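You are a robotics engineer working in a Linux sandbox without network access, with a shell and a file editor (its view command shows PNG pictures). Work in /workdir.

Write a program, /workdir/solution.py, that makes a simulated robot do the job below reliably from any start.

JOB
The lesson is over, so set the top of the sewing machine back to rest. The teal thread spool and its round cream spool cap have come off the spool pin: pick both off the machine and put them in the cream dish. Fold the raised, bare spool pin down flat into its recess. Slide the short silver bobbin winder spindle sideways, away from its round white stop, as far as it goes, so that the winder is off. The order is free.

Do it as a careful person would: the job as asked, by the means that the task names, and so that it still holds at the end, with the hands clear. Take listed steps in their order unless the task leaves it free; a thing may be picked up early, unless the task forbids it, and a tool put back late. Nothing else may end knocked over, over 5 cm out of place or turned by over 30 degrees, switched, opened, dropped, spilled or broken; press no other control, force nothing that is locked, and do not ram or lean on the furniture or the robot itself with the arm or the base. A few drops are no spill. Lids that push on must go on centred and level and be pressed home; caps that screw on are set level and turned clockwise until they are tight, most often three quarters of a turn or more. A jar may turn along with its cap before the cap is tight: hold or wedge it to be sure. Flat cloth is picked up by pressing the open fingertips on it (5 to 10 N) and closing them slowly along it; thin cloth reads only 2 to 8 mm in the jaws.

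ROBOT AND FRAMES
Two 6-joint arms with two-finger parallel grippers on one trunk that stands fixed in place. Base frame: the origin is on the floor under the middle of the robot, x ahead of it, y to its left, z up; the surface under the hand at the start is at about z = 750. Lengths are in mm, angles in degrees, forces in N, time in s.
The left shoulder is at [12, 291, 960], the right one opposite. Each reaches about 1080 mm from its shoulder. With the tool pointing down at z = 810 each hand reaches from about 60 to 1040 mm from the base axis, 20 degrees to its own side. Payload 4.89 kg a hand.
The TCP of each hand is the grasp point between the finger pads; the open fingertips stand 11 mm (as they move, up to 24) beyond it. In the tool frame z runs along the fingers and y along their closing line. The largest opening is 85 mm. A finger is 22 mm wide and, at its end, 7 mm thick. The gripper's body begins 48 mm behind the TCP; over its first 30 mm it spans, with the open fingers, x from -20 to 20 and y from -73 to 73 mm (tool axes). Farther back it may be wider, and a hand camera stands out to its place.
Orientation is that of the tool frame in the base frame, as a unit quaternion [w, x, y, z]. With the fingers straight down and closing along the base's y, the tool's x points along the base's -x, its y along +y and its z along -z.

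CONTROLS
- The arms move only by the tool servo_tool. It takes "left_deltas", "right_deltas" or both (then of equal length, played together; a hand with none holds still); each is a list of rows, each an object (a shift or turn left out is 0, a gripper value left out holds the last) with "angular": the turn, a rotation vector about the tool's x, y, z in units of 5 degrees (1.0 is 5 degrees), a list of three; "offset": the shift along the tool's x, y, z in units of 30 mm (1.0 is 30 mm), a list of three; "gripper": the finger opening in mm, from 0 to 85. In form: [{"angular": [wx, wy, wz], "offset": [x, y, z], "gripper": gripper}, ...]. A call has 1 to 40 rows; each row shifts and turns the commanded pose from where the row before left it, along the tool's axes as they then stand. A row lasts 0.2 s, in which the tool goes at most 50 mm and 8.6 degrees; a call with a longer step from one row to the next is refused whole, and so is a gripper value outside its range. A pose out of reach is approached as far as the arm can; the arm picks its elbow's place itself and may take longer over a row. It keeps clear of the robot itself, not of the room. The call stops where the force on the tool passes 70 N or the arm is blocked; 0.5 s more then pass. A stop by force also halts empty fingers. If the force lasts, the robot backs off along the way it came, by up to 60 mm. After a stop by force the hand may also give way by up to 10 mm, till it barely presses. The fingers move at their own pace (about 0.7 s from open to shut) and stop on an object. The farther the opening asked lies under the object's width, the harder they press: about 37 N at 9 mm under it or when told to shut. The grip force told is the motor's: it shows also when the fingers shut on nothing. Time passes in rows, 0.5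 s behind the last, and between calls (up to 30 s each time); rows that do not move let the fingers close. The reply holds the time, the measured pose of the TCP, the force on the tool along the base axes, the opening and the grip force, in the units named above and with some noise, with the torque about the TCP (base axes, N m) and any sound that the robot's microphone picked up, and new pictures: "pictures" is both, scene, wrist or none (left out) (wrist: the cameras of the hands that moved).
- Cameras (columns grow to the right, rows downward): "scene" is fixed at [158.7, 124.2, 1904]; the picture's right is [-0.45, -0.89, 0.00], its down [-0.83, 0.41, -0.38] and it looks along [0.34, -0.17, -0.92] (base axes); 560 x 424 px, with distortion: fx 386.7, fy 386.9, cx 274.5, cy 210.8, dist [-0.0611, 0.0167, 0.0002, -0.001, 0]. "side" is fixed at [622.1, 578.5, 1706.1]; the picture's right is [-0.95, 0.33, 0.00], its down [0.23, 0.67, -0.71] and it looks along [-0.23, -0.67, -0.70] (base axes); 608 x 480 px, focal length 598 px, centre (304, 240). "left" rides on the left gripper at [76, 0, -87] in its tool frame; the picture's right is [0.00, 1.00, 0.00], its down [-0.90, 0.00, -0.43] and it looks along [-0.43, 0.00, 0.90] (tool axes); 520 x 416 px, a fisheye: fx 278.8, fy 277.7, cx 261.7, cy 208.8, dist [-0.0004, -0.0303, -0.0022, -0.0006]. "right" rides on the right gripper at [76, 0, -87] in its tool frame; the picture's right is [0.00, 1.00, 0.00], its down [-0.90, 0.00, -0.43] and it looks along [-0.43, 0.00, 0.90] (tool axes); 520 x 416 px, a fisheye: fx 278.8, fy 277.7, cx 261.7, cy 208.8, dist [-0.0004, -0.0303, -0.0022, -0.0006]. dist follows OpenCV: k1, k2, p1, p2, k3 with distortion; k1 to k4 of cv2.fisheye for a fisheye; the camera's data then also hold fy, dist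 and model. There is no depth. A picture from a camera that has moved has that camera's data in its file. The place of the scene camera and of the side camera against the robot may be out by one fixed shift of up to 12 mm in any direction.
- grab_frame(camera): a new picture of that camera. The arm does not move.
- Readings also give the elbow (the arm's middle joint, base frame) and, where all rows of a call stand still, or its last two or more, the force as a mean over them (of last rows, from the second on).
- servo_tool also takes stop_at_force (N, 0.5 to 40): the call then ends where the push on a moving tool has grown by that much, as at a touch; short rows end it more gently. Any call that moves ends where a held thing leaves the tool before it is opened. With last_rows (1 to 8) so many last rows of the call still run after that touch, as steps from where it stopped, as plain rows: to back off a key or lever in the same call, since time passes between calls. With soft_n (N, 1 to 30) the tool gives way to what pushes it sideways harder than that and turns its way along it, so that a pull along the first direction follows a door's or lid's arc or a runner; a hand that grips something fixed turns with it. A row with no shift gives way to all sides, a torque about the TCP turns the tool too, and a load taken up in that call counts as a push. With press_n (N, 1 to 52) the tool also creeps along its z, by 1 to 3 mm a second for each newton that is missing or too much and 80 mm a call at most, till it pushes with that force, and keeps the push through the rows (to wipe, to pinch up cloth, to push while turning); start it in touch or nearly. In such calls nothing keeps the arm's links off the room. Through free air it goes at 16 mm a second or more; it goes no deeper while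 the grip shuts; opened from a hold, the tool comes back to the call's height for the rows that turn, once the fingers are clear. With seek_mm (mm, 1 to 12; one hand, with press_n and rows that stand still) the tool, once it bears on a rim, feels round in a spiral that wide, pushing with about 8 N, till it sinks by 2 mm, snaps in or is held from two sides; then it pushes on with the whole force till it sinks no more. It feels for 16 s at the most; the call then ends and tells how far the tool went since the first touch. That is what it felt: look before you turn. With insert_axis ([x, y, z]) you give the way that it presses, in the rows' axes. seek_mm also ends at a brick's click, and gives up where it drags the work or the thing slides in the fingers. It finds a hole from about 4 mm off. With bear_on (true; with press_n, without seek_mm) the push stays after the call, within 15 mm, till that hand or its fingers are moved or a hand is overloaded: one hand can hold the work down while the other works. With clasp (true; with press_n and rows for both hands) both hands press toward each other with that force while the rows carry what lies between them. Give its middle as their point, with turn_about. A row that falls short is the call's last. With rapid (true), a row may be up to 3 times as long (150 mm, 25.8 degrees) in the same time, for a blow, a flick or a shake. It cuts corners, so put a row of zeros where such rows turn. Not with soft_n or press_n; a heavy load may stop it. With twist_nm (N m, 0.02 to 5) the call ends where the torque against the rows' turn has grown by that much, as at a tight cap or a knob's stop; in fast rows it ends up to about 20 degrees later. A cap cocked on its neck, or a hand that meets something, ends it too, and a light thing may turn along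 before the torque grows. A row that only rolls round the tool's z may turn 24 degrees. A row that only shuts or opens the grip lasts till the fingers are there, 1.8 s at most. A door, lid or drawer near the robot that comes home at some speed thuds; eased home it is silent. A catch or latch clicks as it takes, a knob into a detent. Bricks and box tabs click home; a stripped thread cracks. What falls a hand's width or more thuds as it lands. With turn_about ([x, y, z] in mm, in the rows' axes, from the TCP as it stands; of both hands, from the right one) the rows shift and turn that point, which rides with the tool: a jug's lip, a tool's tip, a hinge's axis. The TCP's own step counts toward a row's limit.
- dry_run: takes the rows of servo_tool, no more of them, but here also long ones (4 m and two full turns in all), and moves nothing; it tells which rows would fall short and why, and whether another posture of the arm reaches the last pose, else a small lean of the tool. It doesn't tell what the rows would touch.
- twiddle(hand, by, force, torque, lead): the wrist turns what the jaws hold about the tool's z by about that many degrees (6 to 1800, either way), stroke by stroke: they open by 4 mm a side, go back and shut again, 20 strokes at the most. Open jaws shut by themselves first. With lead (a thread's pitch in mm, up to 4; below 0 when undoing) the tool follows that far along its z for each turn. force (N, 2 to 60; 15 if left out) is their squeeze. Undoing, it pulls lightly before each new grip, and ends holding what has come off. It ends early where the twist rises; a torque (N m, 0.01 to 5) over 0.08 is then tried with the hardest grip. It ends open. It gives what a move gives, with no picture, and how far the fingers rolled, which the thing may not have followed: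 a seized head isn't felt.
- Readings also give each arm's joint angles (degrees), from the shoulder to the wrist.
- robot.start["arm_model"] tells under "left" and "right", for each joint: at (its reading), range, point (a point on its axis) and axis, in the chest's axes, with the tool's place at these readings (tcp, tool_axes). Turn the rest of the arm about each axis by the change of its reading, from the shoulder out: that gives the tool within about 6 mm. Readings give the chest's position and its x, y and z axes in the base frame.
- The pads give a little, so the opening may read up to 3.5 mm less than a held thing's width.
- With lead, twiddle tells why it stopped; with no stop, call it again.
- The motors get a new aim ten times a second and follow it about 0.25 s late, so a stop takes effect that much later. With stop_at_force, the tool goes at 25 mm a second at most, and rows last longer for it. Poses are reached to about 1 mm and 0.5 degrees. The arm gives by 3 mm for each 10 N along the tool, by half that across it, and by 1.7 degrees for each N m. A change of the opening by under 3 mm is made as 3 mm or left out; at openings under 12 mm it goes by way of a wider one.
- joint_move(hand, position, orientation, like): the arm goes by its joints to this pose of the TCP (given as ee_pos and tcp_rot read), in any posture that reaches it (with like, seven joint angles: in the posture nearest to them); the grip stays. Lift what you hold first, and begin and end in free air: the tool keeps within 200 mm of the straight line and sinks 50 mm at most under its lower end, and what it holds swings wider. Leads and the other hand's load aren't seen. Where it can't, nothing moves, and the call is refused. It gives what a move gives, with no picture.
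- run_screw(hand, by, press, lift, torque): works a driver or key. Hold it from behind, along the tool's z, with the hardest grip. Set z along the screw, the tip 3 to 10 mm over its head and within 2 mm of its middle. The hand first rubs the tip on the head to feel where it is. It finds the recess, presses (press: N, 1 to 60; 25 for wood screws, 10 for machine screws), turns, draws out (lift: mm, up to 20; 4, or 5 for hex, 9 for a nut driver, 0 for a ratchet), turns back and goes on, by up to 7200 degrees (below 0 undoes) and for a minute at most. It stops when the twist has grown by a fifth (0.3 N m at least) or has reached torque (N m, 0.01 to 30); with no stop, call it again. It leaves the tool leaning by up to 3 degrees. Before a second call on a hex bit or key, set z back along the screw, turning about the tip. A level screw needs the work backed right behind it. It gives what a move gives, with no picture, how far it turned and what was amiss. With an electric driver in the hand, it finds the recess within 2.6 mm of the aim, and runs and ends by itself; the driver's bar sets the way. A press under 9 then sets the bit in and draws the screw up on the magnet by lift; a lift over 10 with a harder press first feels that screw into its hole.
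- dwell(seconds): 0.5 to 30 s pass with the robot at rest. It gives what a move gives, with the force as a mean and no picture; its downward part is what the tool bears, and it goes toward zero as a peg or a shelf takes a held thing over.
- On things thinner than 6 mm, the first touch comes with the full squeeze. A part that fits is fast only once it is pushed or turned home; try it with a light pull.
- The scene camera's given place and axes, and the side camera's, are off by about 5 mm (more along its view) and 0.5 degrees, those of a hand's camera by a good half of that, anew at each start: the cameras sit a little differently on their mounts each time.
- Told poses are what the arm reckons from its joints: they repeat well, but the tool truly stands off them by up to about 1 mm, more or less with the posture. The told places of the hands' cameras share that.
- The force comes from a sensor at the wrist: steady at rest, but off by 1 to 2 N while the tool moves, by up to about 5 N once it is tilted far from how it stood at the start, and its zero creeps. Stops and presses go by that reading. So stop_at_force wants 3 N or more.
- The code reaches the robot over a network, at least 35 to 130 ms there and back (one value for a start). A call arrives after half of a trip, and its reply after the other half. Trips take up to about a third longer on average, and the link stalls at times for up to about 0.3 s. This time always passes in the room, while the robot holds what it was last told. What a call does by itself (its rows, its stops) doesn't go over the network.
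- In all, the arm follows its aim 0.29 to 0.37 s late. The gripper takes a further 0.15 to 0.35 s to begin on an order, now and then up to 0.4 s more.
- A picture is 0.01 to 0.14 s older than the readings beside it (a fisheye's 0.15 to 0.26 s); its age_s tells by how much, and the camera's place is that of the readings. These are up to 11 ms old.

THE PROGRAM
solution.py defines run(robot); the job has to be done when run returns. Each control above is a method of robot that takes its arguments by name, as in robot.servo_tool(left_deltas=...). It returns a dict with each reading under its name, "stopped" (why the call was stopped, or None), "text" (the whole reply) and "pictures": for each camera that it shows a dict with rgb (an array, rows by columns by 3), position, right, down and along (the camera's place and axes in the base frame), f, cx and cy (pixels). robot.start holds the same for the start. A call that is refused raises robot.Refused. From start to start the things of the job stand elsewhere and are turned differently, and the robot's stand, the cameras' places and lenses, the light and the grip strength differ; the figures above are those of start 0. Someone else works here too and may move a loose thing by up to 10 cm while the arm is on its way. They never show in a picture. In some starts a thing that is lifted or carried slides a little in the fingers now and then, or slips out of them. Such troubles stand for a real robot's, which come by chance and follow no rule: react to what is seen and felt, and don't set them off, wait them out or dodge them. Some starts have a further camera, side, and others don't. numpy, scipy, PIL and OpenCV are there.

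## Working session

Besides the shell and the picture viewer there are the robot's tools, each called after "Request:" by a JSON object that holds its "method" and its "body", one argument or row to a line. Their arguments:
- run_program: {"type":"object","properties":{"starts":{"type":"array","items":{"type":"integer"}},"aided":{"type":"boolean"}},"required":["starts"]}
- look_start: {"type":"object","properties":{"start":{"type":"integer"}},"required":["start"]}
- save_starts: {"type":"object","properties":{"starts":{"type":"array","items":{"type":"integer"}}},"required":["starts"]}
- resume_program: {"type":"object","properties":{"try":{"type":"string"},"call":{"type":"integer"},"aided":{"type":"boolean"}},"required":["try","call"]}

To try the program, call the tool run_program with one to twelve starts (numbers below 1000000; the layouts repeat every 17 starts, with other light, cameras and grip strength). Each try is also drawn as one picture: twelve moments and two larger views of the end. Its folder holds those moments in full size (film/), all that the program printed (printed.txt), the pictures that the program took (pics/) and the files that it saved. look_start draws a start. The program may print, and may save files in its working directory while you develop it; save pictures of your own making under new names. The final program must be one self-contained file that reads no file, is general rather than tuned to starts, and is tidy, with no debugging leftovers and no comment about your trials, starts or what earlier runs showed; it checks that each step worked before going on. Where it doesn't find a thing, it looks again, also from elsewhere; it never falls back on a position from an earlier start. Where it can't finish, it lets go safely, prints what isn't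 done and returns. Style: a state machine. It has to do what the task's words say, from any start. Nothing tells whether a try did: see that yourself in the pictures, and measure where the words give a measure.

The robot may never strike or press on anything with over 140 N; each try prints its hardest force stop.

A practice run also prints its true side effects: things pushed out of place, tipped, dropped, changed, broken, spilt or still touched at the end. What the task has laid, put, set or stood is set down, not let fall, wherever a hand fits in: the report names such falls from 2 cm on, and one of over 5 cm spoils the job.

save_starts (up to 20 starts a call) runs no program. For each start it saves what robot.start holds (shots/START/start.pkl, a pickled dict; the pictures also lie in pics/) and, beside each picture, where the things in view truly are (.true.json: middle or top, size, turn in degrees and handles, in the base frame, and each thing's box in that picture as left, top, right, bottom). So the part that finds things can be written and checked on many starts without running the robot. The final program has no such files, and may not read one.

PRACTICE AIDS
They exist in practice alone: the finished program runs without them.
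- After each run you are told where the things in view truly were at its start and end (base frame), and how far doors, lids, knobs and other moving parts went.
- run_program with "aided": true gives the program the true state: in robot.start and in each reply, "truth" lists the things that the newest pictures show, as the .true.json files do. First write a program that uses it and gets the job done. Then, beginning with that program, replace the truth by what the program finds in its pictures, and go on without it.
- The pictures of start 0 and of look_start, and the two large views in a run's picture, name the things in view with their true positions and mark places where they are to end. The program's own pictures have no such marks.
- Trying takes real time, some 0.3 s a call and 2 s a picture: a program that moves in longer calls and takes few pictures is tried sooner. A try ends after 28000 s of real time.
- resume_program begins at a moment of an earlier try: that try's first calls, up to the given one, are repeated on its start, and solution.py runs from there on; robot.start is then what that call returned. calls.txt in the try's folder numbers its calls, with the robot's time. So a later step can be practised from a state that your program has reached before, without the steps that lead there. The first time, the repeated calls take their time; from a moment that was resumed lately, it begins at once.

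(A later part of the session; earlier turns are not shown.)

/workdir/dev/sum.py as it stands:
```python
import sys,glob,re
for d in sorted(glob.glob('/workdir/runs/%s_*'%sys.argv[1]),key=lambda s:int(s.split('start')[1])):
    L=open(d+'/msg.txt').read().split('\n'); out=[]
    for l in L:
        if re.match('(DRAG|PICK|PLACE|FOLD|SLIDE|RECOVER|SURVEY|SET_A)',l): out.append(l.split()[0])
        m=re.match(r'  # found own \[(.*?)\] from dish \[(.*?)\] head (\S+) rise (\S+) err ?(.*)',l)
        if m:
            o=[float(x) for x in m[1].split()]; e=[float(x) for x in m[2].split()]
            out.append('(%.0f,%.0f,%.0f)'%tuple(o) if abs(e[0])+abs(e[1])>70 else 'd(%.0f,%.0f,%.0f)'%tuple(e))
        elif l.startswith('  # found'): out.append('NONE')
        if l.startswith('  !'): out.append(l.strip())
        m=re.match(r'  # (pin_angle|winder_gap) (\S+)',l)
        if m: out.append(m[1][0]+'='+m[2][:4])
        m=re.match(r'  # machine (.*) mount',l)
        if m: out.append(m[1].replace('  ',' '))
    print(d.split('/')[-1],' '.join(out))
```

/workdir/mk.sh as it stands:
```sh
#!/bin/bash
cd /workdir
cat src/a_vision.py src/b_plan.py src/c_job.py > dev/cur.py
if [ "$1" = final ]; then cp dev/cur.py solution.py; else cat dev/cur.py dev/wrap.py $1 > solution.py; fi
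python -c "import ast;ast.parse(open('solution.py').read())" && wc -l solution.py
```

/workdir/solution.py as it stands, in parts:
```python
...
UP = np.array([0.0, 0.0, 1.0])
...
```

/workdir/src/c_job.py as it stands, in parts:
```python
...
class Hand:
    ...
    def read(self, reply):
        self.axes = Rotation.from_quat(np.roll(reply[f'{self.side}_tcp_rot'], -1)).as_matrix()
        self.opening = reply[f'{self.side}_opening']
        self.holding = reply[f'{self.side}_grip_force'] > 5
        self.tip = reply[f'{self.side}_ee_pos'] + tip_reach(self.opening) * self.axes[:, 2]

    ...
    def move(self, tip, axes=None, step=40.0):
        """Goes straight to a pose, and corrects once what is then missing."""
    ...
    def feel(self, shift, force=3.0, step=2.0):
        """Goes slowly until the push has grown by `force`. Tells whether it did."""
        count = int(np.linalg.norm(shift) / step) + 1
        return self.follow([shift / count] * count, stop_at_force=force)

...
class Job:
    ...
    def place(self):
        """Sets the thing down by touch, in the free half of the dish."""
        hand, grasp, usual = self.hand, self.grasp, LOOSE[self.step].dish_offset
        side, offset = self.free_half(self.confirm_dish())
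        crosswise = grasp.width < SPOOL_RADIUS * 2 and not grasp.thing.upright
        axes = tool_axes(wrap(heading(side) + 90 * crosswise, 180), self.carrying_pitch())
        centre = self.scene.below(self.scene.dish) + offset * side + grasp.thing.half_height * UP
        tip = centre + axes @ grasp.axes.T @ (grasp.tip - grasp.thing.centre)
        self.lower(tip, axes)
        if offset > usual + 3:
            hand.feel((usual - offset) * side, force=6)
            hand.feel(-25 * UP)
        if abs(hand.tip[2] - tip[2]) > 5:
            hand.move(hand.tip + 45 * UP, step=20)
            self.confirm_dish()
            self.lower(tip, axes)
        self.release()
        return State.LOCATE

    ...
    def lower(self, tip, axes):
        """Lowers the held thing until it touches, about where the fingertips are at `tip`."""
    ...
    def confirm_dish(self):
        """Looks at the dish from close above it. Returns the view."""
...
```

Request:
{"method": "run_program", "body": {
  "starts": [4242,51001,7003,123456]
}}

```text
start 4242: the program ran to its end; ended at 252 s after 173 calls; force stops 0; side effects: none; picture: runs/022_start4242/film.png
truly, at the start (base frame, mm): spool cap middle [678.0, 79.0, 1025.0], turned 90.0 degrees; button dish middle [478.0, 83.0, 767.0], turned -92.0 degrees; thread spool middle [675.0, 21.0, 1031.0], turned 180.0 degrees; spool pin middle [678.0, -5.0, 1080.0], turned to 80.0 degrees (shut 0.0, open 80.0); winder spindle middle [644.0, -69.0, 1054.0], turned to 0.0 degrees (shut 0.0, open 360.0); stitch width dial middle [609.0, -43.0, 1020.0], turned to -0.0 degrees (shut 0.0, open 88.0); thread tension dial middle [608.0, 155.0, 1020.0], turned to 41.1 degrees (shut 0.0, open 110.0); stitch length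 dial middle [581.0, -40.0, 984.0], turned to 100.0 degrees (shut 0.0, open 200.0); needle position dial middle [608.0, 68.0, 1020.0], turned to 24.0 degrees (shut 0.0, open 48.0); handwheel middle [654.0, -153.0, 987.0], turned to -0.0 degrees (shut 0.0, open 360.0); carrying handle middle [691.0, 57.0, 1040.0], turned to -0.0 degrees (shut 0.0, open 90.0)
truly, at the end (base frame, mm): spool cap middle [447.0, 83.0, 766.0], turned 107.0 degrees; button dish middle [471.0, 83.0, 767.0], turned -90.0 degrees; thread spool middle [487.0, 83.0, 770.0], turned 1.0 degrees; spool pin middle [678.0, 27.0, 1042.0], turned to -0.0 degrees (shut 0.0, open 80.0); bobbin winder middle [644.0, -62.0, 1045.0], slid to 0.0 (shut 0.0, open 7.0); needle position dial middle [608.0, 68.0, 1020.0], turned to 24.0 degrees (shut 0.0, open 48.0); winder spindle middle [644.0, -62.0, 1054.0], turned to 0.3 degrees (shut 0.0, open 360.0); stitch width dial middle [609.0, -43.0, 1020.0], turned to -0.0 degrees (shut 0.0, open 88.0); thread tension dial middle [608.0, 155.0, 1020.0], turned to 41.1 degrees (shut 0.0, open 110.0); carrying handle middle [691.0, 57.0, 1040.0], turned to -0.0 degrees (shut 0.0, open 90.0); stitch length dial middle [581.0, -40.0, 984.0], turned to 100.0 degrees (shut 0.0, open 200.0); thread take-up lever middle [591.0, 201.0, 1022.0], slid to 0.2 (shut 0.0, open 34.0); reverse lever middle [582.0, -23.0, 910.0], slid to -0.0 (shut 0.0, open 20.0); handwheel middle [655.0, -153.0, 987.0], turned to 0.0 degrees (shut 0.0, open 360.0); stitch selector dial middle [581.0, -71.0, 904.0], turned to 60.0 degrees (shut 0.0, open 180.0); sewing machine middle [650.0, 50.0, 902.0], turned -90.0 degrees
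truly, parts that move: spool pin turns from 0 (shut) to 80 (open) degrees: 80 at the start, -0 to 80 on the way, -0 at the end; winder spindle turns from 0 (shut) to 360 (open) degrees: 0 at the start, 0 to 0.3 on the way, 0.3 at the end; stitch width dial turns from 0 (shut) to 88 (open) degrees: -0 at the start, -0 to -0 on the way, -0 at the end; thread tension dial turns from 0 (shut) to 110 (open) degrees: 41.1 at the start, 41.1 to 41.1 on the way, 41.1 at the end; stitch length dial turns from 0 (shut) to 200 (open) degrees: 100 at the start, 100 to 100 on the way, 100 at the end; needle position dial turns from 0 (shut) to 48 (open) degrees: 24 at the start, 24 to 24 on the way, 24 at the end; handwheel turns from 0 (shut) to 360 (open) degrees: -0 at the start, -0 to -0 on the way, 0 at the end; carrying handle turns from 0 (shut) to 90 (open) degrees: -0 at the start, -0 to -0 on the way, -0 at the end
All done.

start 51001: the program ran to its end; ended at 245 s after 167 calls; force stops 0; side effects: none; picture: runs/022_start51001/film.png
truly, at the start (base frame, mm): spool cap middle [728.0, 79.0, 1025.0], turned 90.0 degrees; button dish middle [520.0, -48.0, 767.0], turned 147.0 degrees; thread spool middle [726.0, 21.0, 1030.0], turned 180.0 degrees; spool pin middle [728.0, -5.0, 1080.0], turned to 80.0 degrees (shut 0.0, open 80.0); bobbin winder middle [694.0, -69.0, 1045.0], slid to 7.0 (shut 0.0, open 7.0); thread tension dial middle [658.0, 155.0, 1020.0], turned to 41.1 degrees (shut 0.0, open 110.0); needle position dial middle [658.0, 68.0, 1020.0], turned to 24.0 degrees (shut 0.0, open 48.0); winder spindle middle [694.0, -69.0, 1054.0], turned to 0.0 degrees (shut 0.0, open 360.0); stitch width dial middle [659.0, -43.0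, 1020.0], turned to -0.0 degrees (shut 0.0, open 88.0); stitch length dial middle [631.0, -40.0, 984.0], turned to 100.0 degrees (shut 0.0, open 200.0)
truly, at the end (base frame, mm): spool cap middle [541.0, -47.0, 764.0], turned 95.0 degrees; button dish middle [520.0, -48.0, 767.0], turned 148.0 degrees; thread spool middle [506.0, -46.0, 770.0], turned 0.0 degrees; spool pin middle [728.0, 27.0, 1042.0], turned to -0.0 degrees (shut 0.0, open 80.0); bobbin winder middle [694.0, -63.0, 1045.0], slid to 0.0 (shut 0.0, open 7.0); needle position dial middle [658.0, 68.0, 1020.0], turned to 24.0 degrees (shut 0.0, open 48.0); winder spindle middle [694.0, -63.0, 1054.0], turned to 0.7 degrees (shut 0.0, open 360.0); stitch width dial middle [659.0, -43.0, 1020.0], turned to -0.0 degrees (shut 0.0, open 88.0); thread tension dial middle [658.0, 155.0, 1020.0], turned to 41.1 degrees (shut 0.0, open 110.0); carrying handle middle [741.0, 57.0, 1040.0], turned to -0.0 degrees (shut 0.0, open 90.0); thread take-up lever middle [641.0, 201.0, 1022.0], slid to 0.2 (shut 0.0, open 34.0); stitch length dial middle [631.0, -40.0, 984.0], turned to 100.0 degrees (shut 0.0, open 200.0); reverse lever middle [632.0, -23.0, 910.0], slid to -0.0 (shut 0.0, open 20.0); handwheel middle [705.0, -153.0, 987.0], turned to 0.0 degrees (shut 0.0, open 360.0); stitch selector dial middle [631.0, -71.0, 904.0], turned to 60.0 degrees (shut 0.0, open 180.0); sewing machine middle [700.0, 50.0, 902.0], turned -90.0 degrees
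truly, parts that move: spool pin turns from 0 (shut) to 80 (open) degrees: 80 at the start, -0 to 80 on the way, -0 at the end; bobbin winder slides from 0 (shut) to 7 (open) mm: 7 at the start, -0 to 7 on the way, 0 at the end; thread tension dial turns from 0 (shut) to 110 (open) degrees: 41.1 at the start, 41.1 to 41.1 on the way, 41.1 at the end; needle position dial turns from 0 (shut) to 48 (open) degrees: 24 at the start, 24 to 24 on the way, 24 at the end; winder spindle turns from 0 (shut) to 360 (open) degrees: 0 at the start, 0 to 0.7 on the way, 0.7 at the end; stitch width dial turns from 0 (shut) to 88 (open) degrees: -0 at the start, -0 to -0 on the way, -0 at the end; stitch length dial turns from 0 (shut) to 200 (open) degrees: 100 at the start, 100 to 100 on the way, 100 at the end; carrying handle turns from 0 (shut) to 90 (open) degrees: -0 at the start, -0 to -0 on the way, -0 at the end
All done.

start 7003: the program ran to its end; ended at 240 s after 169 calls; force stops 0; side effects: none; picture: runs/022_start7003/film.png
truly, at the start (base frame, mm): spool cap middle [678.0, 129.0, 1025.0], turned 90.0 degrees; button dish middle [451.0, -24.0, 767.0], turned 55.0 degrees; thread spool middle [676.0, 71.0, 1031.0], turned 180.0 degrees; spool pin middle [678.0, 45.0, 1080.0], turned to 80.0 degrees (shut 0.0, open 80.0); winder spindle middle [644.0, -19.0, 1054.0], turned to 0.0 degrees (shut 0.0, open 360.0); thread tension dial middle [608.0, 205.0, 1020.0], turned to 41.1 degrees (shut 0.0, open 110.0); needle position dial middle [608.0, 118.0, 1020.0], turned to 24.0 degrees (shut 0.0, open 48.0); stitch width dial middle [609.0, 7.0, 1020.0], turned to -0.0 degrees (shut 0.0, open 88.0); stitch length dial middle [581.0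, 10.0, 984.0], turned to 100.0 degrees (shut 0.0, open 200.0)
truly, at the end (base frame, mm): spool cap middle [471.0, -24.0, 764.0], turned 94.0 degrees; button dish middle [451.0, -24.0, 767.0], turned 55.0 degrees; thread spool middle [436.0, -23.0, 770.0], turned -2.0 degrees; spool pin middle [678.0, 77.0, 1042.0], turned to -0.0 degrees (shut 0.0, open 80.0); bobbin winder middle [644.0, -13.0, 1045.0], slid to 0.0 (shut 0.0, open 7.0); needle position dial middle [609.0, 118.0, 1020.0], turned to 24.0 degrees (shut 0.0, open 48.0); winder spindle middle [644.0, -13.0, 1054.0], turned to 1.9 degrees (shut 0.0, open 360.0); stitch width dial middle [609.0, 7.0, 1020.0], turned to -0.0 degrees (shut 0.0, open 88.0); thread tension dial middle [608.0, 205.0, 1020.0], turned to 41.1 degrees (shut 0.0, open 110.0); carrying handle middle [691.0, 107.0, 1040.0], turned to -0.0 degrees (shut 0.0, open 90.0); stitch length dial middle [581.0, 10.0, 984.0], turned to 100.0 degrees (shut 0.0, open 200.0); thread take-up lever middle [591.0, 251.0, 1022.0], slid to 0.2 (shut 0.0, open 34.0); reverse lever middle [582.0, 27.0, 910.0], slid to -0.0 (shut 0.0, open 20.0); handwheel middle [655.0, -103.0, 987.0], turned to 0.0 degrees (shut 0.0, open 360.0); stitch selector dial middle [581.0, -21.0, 904.0], turned to 60.0 degrees (shut 0.0, open 180.0); sewing machine middle [650.0, 100.0, 902.0], turned -90.0 degrees
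truly, parts that move: spool pin turns from 0 (shut) to 80 (open) degrees: 80 at the start, -0 to 80 on the way, -0 at the end; winder spindle turns from 0 (shut) to 360 (open) degrees: 0 at the start, 0 to 1.9 on the way, 1.9 at the end; thread tension dial turns from 0 (shut) to 110 (open) degrees: 41.1 at the start, 41.1 to 41.1 on the way, 41.1 at the end; needle position dial turns from 0 (shut) to 48 (open) degrees: 24 at the start, 24 to 24 on the way, 24 at the end; stitch width dial turns from 0 (shut) to 88 (open) degrees: -0 at the start, -0 to -0 on the way, -0 at the end; stitch length dial turns from 0 (shut) to 200 (open) degrees: 100 at the start, 100 to 100 on the way, 100 at the end; carrying handle turns from 0 (shut) to 90 (open) degrees: -0 at the start, -0 to -0 on the way, -0 at the end; handwheel turns from 0 (shut) to 360 (open) degrees: -0 at the start, -0 to -0 on the way, 0 at the end
All done.

start 123456: the program ran to its end; ended at 257 s after 166 calls; force stops 0; side effects: none; picture: runs/022_start123456/film.png
truly, at the start (base frame, mm): spool cap middle [628.0, 29.0, 1025.0], turned 90.0 degrees; button dish middle [403.0, -52.0, 767.0], turned 50.0 degrees; thread spool middle [626.0, -29.0, 1030.0], turned 180.0 degrees; spool pin middle [628.0, -55.0, 1080.0], turned to 80.0 degrees (shut 0.0, open 80.0); winder spindle middle [594.0, -119.0, 1054.0], turned to 0.0 degrees (shut 0.0, open 360.0); thread tension dial middle [558.0, 105.0, 1020.0], turned to 41.1 degrees (shut 0.0, open 110.0); stitch width dial middle [559.0, -93.0, 1020.0], turned to -0.0 degrees (shut 0.0, open 88.0); stitch length dial middle [531.0, -90.0, 984.0], turned to 100.0 degrees (shut 0.0, open 200.0); needle position dial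 middle [558.0, 18.0, 1020.0], turned to 24.0 degrees (shut 0.0, open 48.0); handwheel middle [604.0, -203.0, 987.0], turned to -0.0 degrees (shut 0.0, open 360.0); carrying handle middle [641.0, 7.0, 1040.0], turned to -0.0 degrees (shut 0.0, open 90.0); stitch selector dial middle [531.0, -121.0, 904.0], turned to 60.0 degrees (shut 0.0, open 180.0); reverse lever middle [532.0, -73.0, 910.0], slid to -0.0 (shut 0.0, open 20.0)
truly, at the end (base frame, mm): spool cap middle [423.0, -52.0, 764.0], turned 97.0 degrees; button dish middle [403.0, -52.0, 767.0], turned 50.0 degrees; thread spool middle [388.0, -52.0, 770.0], turned 0.0 degrees; spool pin middle [628.0, -23.0, 1042.0], turned to -0.0 degrees (shut 0.0, open 80.0); bobbin winder middle [594.0, -112.0, 1045.0], slid to 0.0 (shut 0.0, open 7.0); needle position dial middle [558.0, 18.0, 1020.0], turned to 24.0 degrees (shut 0.0, open 48.0); winder spindle middle [594.0, -112.0, 1054.0], turned to 0.6 degrees (shut 0.0, open 360.0); stitch width dial middle [559.0, -93.0, 1020.0], turned to -0.0 degrees (shut 0.0, open 88.0); thread tension dial middle [558.0, 105.0, 1020.0], turned to 41.1 degrees (shut 0.0, open 110.0); carrying handle middle [641.0, 7.0, 1040.0], turned to -0.0 degrees (shut 0.0, open 90.0); stitch length dial middle [531.0, -90.0, 984.0], turned to 100.0 degrees (shut 0.0, open 200.0); thread take-up lever middle [541.0, 151.0, 1022.0], slid to 0.2 (shut 0.0, open 34.0); reverse lever middle [532.0, -73.0, 910.0], slid to -0.0 (shut 0.0, open 20.0); handwheel middle [605.0, -203.0, 987.0], turned to -0.0 degrees (shut 0.0, open 360.0); stitch selector dial middle [531.0, -121.0, 904.0], turned to 60.0 degrees (shut 0.0, open 180.0); sewing machine middle [600.0, 0.0, 902.0], turned -90.0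 degrees
truly, parts that move: spool pin turns from 0 (shut) to 80 (open) degrees: 80 at the start, -0 to 80 on the way, -0 at the end; winder spindle turns from 0 (shut) to 360 (open) degrees: 0 at the start, 0 to 0.7 on the way, 0.6 at the end; thread tension dial turns from 0 (shut) to 110 (open) degrees: 41.1 at the start, 41.1 to 41.1 on the way, 41.1 at the end; stitch width dial turns from 0 (shut) to 88 (open) degrees: -0 at the start, -0 to -0 on the way, -0 at the end; stitch length dial turns from 0 (shut) to 200 (open) degrees: 100 at the start, 100 to 100 on the way, 100 at the end; needle position dial turns from 0 (shut) to 48 (open) degrees: 24 at the start, 24 to 24 on the way, 24 at the end; handwheel turns from 0 (shut) to 360 (open) degrees: -0 at the start, -0 to -0 on the way, -0 at the end; carrying handle turns from 0 (shut) to 90 (open) degrees: -0 at the start, -0 to -0 on the way, -0 at the end
All done.
```

```bash
cd /workdir && python dev/sum.py 022 | head -1 | cut -c1-300; awk '/^PLACE|^DRAG|^PICK/{f=1} /^LOCATE|^CARRY/{f=0} f' runs/022_start4242/msg.txt | grep -v "pic " | cut -c1-100; ls runs/022_start4242/film
```

```text
022_start4242 SURVEY [ 677.4 -11.4 1043.6] 0.23 (-4,32,-14) DRAG (-8,51,-14) PICK PLACE d(10,-0,-14) (2,100,-20) DRAG (0,74,-20) PICK PLACE d(-22,-0,-16) p=None FOLD p=-1.0 w=8.0 SLIDE w=2.0 d(16,-0,-14) d(-22,-0,-16) p=-1.1 w=2.25
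DRAG ['spool'] t=37 call 27
      c28 n1 - own [ 27.2  76.7 101.2] F [ 0.4  0.1 -0.5] open 14.4 gf 0 
      c29 n12 - own [ -3.   59.7 107.1] F [-0.1 -1.1 -0.4] open 14.4 gf 0 
      c30 n4 - own [-3.9 25.5 14.5] F [-0.6 -0.8  0.2] open 14.4 gf 0 
      c31 n11 3.0 own [-3.7 20.1 -0.7] F [-0.4 -1.6  0.5] open 14.4 gf 0 stopped in row 11 : FORCE; 
      c32 n15 - own [-4.2 44.6 -1.2] F [-2.3 -5.6  7.3] open 14.4 gf 1 
      c33 n2 - own [-3.6 62.9 41.5] F [-1.1 -1.4 -0.6] open 14.1 gf 0 
PICK ['spool'] t=61 call 41
      c42 n1 - own [ 20.9  94.5 106.5] F [-0.2 -0.5 -0.2] open 58.5 gf 0 
      c43 n2 - own [-41.1  51.8  92.3] F [-0.2  0.6  0. ] open 58.5 gf 0 
      c44 n4 - own [-12.4  50.9  11.6] F [-0.2  0.   0.1] open 58.5 gf 0 
      c45 n13 3.0 own [ -3.4  50.2 -11.7] F [-1.2  0.   0.5] open 58.5 gf 0 
      c46 n1 - own [ -2.6  50.2 -13.7] F [-0.8  0.3  0.5] open 47.9 gf 25 
      c47 n3 - own [-3.7 50.7 14.1] F [-0.4 -0.1 -0.6] open 47.9 gf 25 
      c48 n6 - own [-40.9  51.5 117.5] F [-0.5 -0.3 -1.4] open 47.9 gf 26 
PLACE ['spool'] t=76 call 51
      c52 n3 - own [-200.7   94.8 -215.9] F [-0.2  0.5  0.4] open 47.9 gf 25 
      c53 n1 - own [-201.    94.9 -215.5] F [-0.3  0.2  0.2] open 47.9 gf 25 
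      c55 n1 - own [-209.7   95.2 -215.1] F [ 0.2  0.  -0.3] open 47.9 gf 25 
      c56 n1 - own [-209.5   95.4 -238.8] F [-0.3 -0.3  0.9] open 47.9 gf 25 
      c57 n39 3.0 own [-209.1   95.4 -276.6] F [ 0.2 -0.3  0.9] open 47.9 gf 25 stopped in row 28 : 
      c58 n1 - own [-209.2   95.4 -275.2] F [-0.2 -0.2  0.6] open 55.1 gf 0 
      c59 n5 - own [-210.4   95.7 -194.5] F [-0.2 -0.5 -0.6] open 55.1 gf 0 
DRAG ['cap'] t=104 call 73
      c74 n1 - own [ 31.2 146.6 101.4] F [-0.1 -0.2 -0.3] open 14.1 gf 0 
      c75 n12 - own [  1.8 127.   94.3] F [-0.1 -0.6  0. ] open 14.1 gf 0 
      c76 n4 - own [ 0.4 94.5  0.9] F [-0.5 -1.5  0.2] open 14.1 gf 0 
      c77 n11 3.0 own [ 0.  90.  -9.4] F [-0.6 -1.7  0. ] open 14.1 gf 0 stopped in row 9 : FORCE; t
      c78 n15 - own [-2.  64.  -9.7] F [-0.7  1.5  3.3] open 14.1 gf 0 
      c79 n2 - own [-1.9 80.9 36. ] F [-0.8 -1.5 -0.4] open 14.1 gf 0 
PICK ['cap'] t=127 call 86
      c87 n1 - own [ 30.5 119.3 105.6] F [-0.3 -0.6 -0.5] open 53.2 gf 0 
      c88 n3 - own [-37.2  73.5  81.4] F [-0.5  0.8 -0.8] open 53.2 gf 0 
      c89 n4 - own [-7.3 74.   0.2] F [-0.8 -0.4 -0.1] open 53.2 gf 0 
      c90 n12 3.0 own [  0.3  74.2 -22.2] F [-0.9 -0.1  0.4] open 53.2 gf 0 
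      c91 n1 - own [  0.9  73.7 -22.6] F [-0.5 -0.2  2.3] open 42.6 gf 21 
      c92 n3 - own [ 0.9 74.2  4. ] F [-0.2 -0.7 -0.6] open 42.6 gf 21 
      c93 n6 - own [-36.8  74.9 108.1] F [ 0.1 -0.3 -0.4] open 42.6 gf 21 
PLACE ['cap'] t=144 call 96
      c97 n3 - own [-201.8   95.4 -215.2] F [-0.3  0.1  0.1] open 42.6 gf 20 
      c98 n1 - own [-201.9   95.2 -215.2] F [-0.4  0.5  0.2] open 42.6 gf 21 
      c100 n1 - own [-228.    95.6 -215.1] F [0.2 0.4 0. ] open 42.6 gf 20 
      c101 n1 - own [-228.    95.7 -248.5] F [0.2 0.3 0. ] open 42.6 gf 20 
      c102 n39 3.0 own [-227.4   95.9 -276.8] F [1.4 0.3 1.3] open 42.6 gf 20 stopped in row 22 : FO
      c103 n3 6 own [-223.9   95.9 -276.3] F [-0.6 -0.8  1.2] open 42.6 gf 20 
      c104 n13 3.0 own [-223.6   95.9 -276.5] F [0.3 0.1 0.3] open 42.6 gf 20 stopped in row 3 : FOR
      c105 n3 - own [-223.1   95.6 -231.7] F [-0.6  0.  -1.3] open 42.6 gf 20 
      c106 n1 - own [-201.9   95.8 -215.8] F [-0.4  0.4  0.3] open 42.6 gf 21 
      c107 n1 - own [-201.7   95.6 -215.8] F [-0.5  0.6  0.1] open 42.6 gf 20 
      c109 n1 - own [-227.3   95.  -215.8] F [ 0.4  0.1 -0.1] open 42.6 gf 20 
      c110 n1 - own [-228.5   95.7 -248.5] F [0.2 0.3 0. ] open 42.6 gf 20 
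      c111 n39 3.0 own [-228.    95.3 -275.6] F [1.2 0.5 2.7] open 42.6 gf 20 stopped in row 21 : FO
      c112 n1 - own [-228.8   95.2 -274.4] F [ 0.  -0.1 -0.2] open 49.0 gf 0 
      c113 n5 - own [-229.1   95.6 -194.4] F [ 0.   0.4 -0.6] open 49.0 gf 0 
00_0s.png
01_16s.png
02_33s.png
03_52s.png
04_69s.png
05_87s.png
06_110s.png
07_130s.png
08_153s.png
09_184s.png
10_216s.png
11_252s.png
```

View /workdir/runs/022_start4242/film.png

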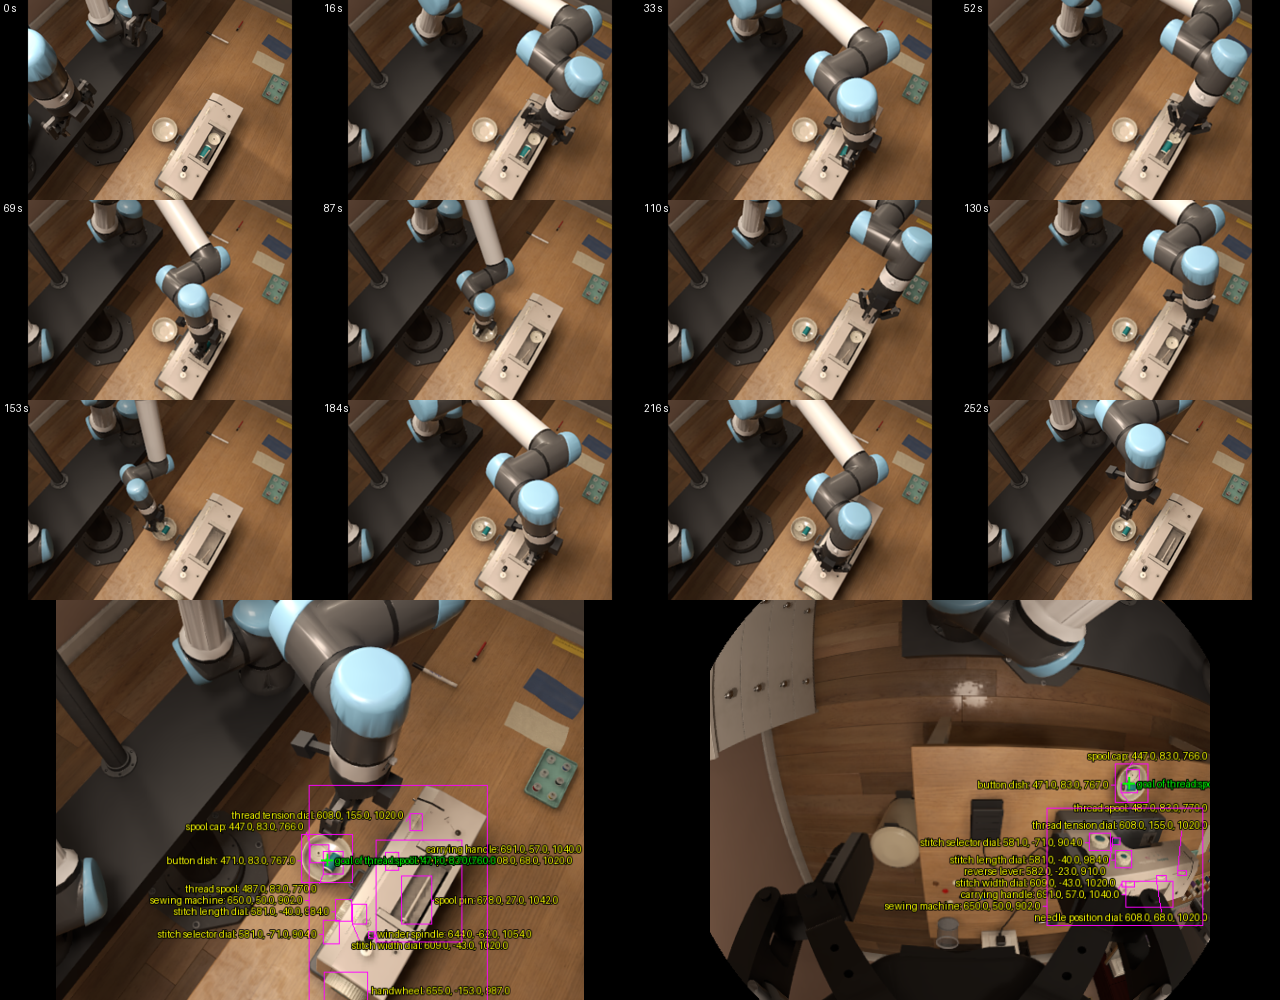

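```bash
cd /workdir && python - <<'E'
def sub(path, old, new):
    s=open(path).read(); assert s.count(old)==1, (path, old, s.count(old)); open(path,'w').write(s.replace(old,new))
C='src/c_job.py'
sub(C,'''        if offset > usual + 3:
            hand.feel((usual - offset) * side, force=6)
            hand.feel(-25 * UP)
        if abs(hand.tip[2] - tip[2]) > 5:
            hand.move(hand.tip + 45 * UP, step=20)
            self.confirm_dish()
            self.lower(tip, axes)
''','''        on_dish_floor = -5 < hand.tip[2] - tip[2] < 12
        if not on_dish_floor:
            hand.move(hand.tip + 45 * UP, step=20)
            self.confirm_dish()
            self.lower(tip, axes)
        if offset > usual + 3:
            hand.feel((usual - offset) * side, force=6)
            hand.feel(-25 * UP)
''')
sub(C,'"""Sets the thing down by touch, in the free half of the dish."""','"""Sets the thing down by touch in the free half of the dish, easing the other aside if need be."""')
E
./mk.sh final && python - <<'E'
import ast,re,collections
src=open('/workdir/solution.py').read(); t=ast.parse(src)
names=set()
for n in ast.walk(t):
    if isinstance(n,(ast.FunctionDef,ast.ClassDef)): names.add(n.name)
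    if isinstance(n,ast.alias): names.add(n.asname or n.name)
    if isinstance(n,ast.Name) and isinstance(n.ctx,ast.Store): names.add(n.id)
    if isinstance(n,ast.Attribute) and isinstance(n.ctx,ast.Store): names.add(n.attr)
    if isinstance(n,ast.arg): names.add(n.arg)
print('once:',sorted(n for n in names if len(re.findall(r'\b%s\b'%n,src))<2))
print('long:',[i+1 for i,l in enumerate(src.split('\n')) if len(l)>120])
print([l.strip() for l in src.split('\n') if re.search(r'open\(|truth|pickle|print\(',l)])
E
sed -n '/^    def locate/,/^    def inspect/p' solution.py
```

```text
1109 solution.py
once: ['carry', 'choose', 'drag', 'inspect', 'leave', 'locate', 'park', 'pick', 'recover', 'set_aside', 'survey']
long: []
["print(f'{state.name}: {trouble}')", 'print(f\'Not done: {"; ".join(undone)}.\' if undone else \'All done.\')']
    def locate(self):
        """Finds the thing. Unless it lies in the dish, plans how to take it."""
        thing = self.things[self.step] = self.seek_thing()
        if thing is None:
            return self.conclude(False)
        self.expected[self.step] = thing.centre
        if self.scene.in_dish(thing.centre):
            return self.conclude(True)
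        behind = self.machine.to_own(thing.centre)[0] > 0 and not self.scene.on_top(thing.centre)
        if behind or not self.may_try():
            return self.conclude(False)
        draggable = self.scene.in_recess(thing.centre)
        if not (draggable and self.blocked):
            self.grasp = plan_grasp(self.step, thing, self.scene, choosy=draggable and self.tries[self.step] < 6)
        self.blocked = False
        if self.grasp is not None:
            return State.PICK
        return State.DRAG if draggable else self.conclude(False)

    def drag(self):
        """Slides the thing along the recess, under the fingertips, to where it can be gripped."""
        hand, loose, thing = self.hand, LOOSE[self.step], self.things[self.step]
        own = self.machine.to_own(thing.centre)
        top = [np.clip(own[0], -loose.drag_play, loose.drag_play), max(own[1], 32.0), own[2] + thing.half_height]
        axes = tool_axes(self.machine.yaw - 90, -20)
        hand.grip(14)
        self.approach(self.machine.to_base(top) - 11 * axes[:, 0], axes, 12)
        if not hand.feel(20 * axes[:, 2]):
            raise Trouble(f'the fingers did not meet the {self.step}')
        shift = (self.machine.to_base(loose.roomy_place) - thing.centre) * [1, 1, 0]
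        hand.follow([0 * shift] * 3 + [shift / 12] * 12, press_n=5)
        hand.follow([-25 * axes[:, 2]] * 2)
        return State.LOCATE

    def pick(self):
        hand, grasp = self.hand, self.grasp
        along = grasp.axes[:, 2]
        hand.grip(grasp.width + PLAY)
        self.approach(grasp.tip, grasp.axes, 25)
        if hand.feel(grasp.tip - hand.tip):
            self.blocked = np.linalg.norm(grasp.tip - hand.tip) > 6
            if self.blocked:
                raise Trouble(f'the fingers met something before they were round the {self.step}')
            hand.feel(-along, force=20)
        hand.grip(grasp.width - PINCH)
        if not hand.holding or abs(hand.opening - grasp.width) > 4:
            hand.grip(grasp.width + PLAY)
            raise Trouble(f'the {self.step} is not in the fingers')
        under_handle = self.machine.to_own(grasp.thing.centre)[0] + grasp.thing.radius - RECESS[1, 0]
        if self.scene.in_recess(grasp.thing.centre) and under_handle > 1:
            hand.feel(-(under_handle + 1) * direction(self.machine.yaw), force=10)
        hand.move(hand.tip + LIFT * UP, grasp.axes, step=10)
        hand.move(hand.tip - STAND_OFF * along, grasp.axes, step=20)
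        return State.CARRY

    def carry(self):
        self.check_hold()
        self.seek_dish(self.carrying_pitch())
        return State.PLACE

    def place(self):
        """Sets the thing down by touch in the free half of the dish, easing the other aside if need be."""
        hand, grasp, usual = self.hand, self.grasp, LOOSE[self.step].dish_offset
        side, offset = self.free_half(self.confirm_dish())
        crosswise = grasp.width < SPOOL_RADIUS * 2 and not grasp.thing.upright
        axes = tool_axes(wrap(heading(side) + 90 * crosswise, 180), self.carrying_pitch())
        centre = self.scene.below(self.scene.dish) + offset * side + grasp.thing.half_height * UP
        tip = centre + axes @ grasp.axes.T @ (grasp.tip - grasp.thing.centre)
        self.lower(tip, axes)
        on_dish_floor = -5 < hand.tip[2] - tip[2] < 12
        if not on_dish_floor:
            hand.move(hand.tip + 45 * UP, step=20)
            self.confirm_dish()
            self.lower(tip, axes)
        if offset > usual + 3:
            hand.feel((usual - offset) * side, force=6)
            hand.feel(-25 * UP)
        self.release()
        return State.LOCATE

    def inspect(self):
```

```bash
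cd /workdir && python - <<'E'
import random,glob
used={int(p.split('start')[1]) for p in glob.glob('runs/*_start*')}
random.seed(5)
order=[1,4,8,10,14,15,5,7,2,3,6,9,0,11,12,13,16]
print([n for k in order for n in [17*random.randrange(10,58000)+k] if n not in used])
E
cp solution.py final_candidate_1.py; md5sum solution.py
```

```text
[694145, 284754, 826599, 399612, 886105, 769418, 937708, 824490, 726599, 590685, 32476, 936420, 518925, 864682, 277639, 723210, 57952]
c2f5e7e31b33e57ec3ab252c984d919e  solution.py
```

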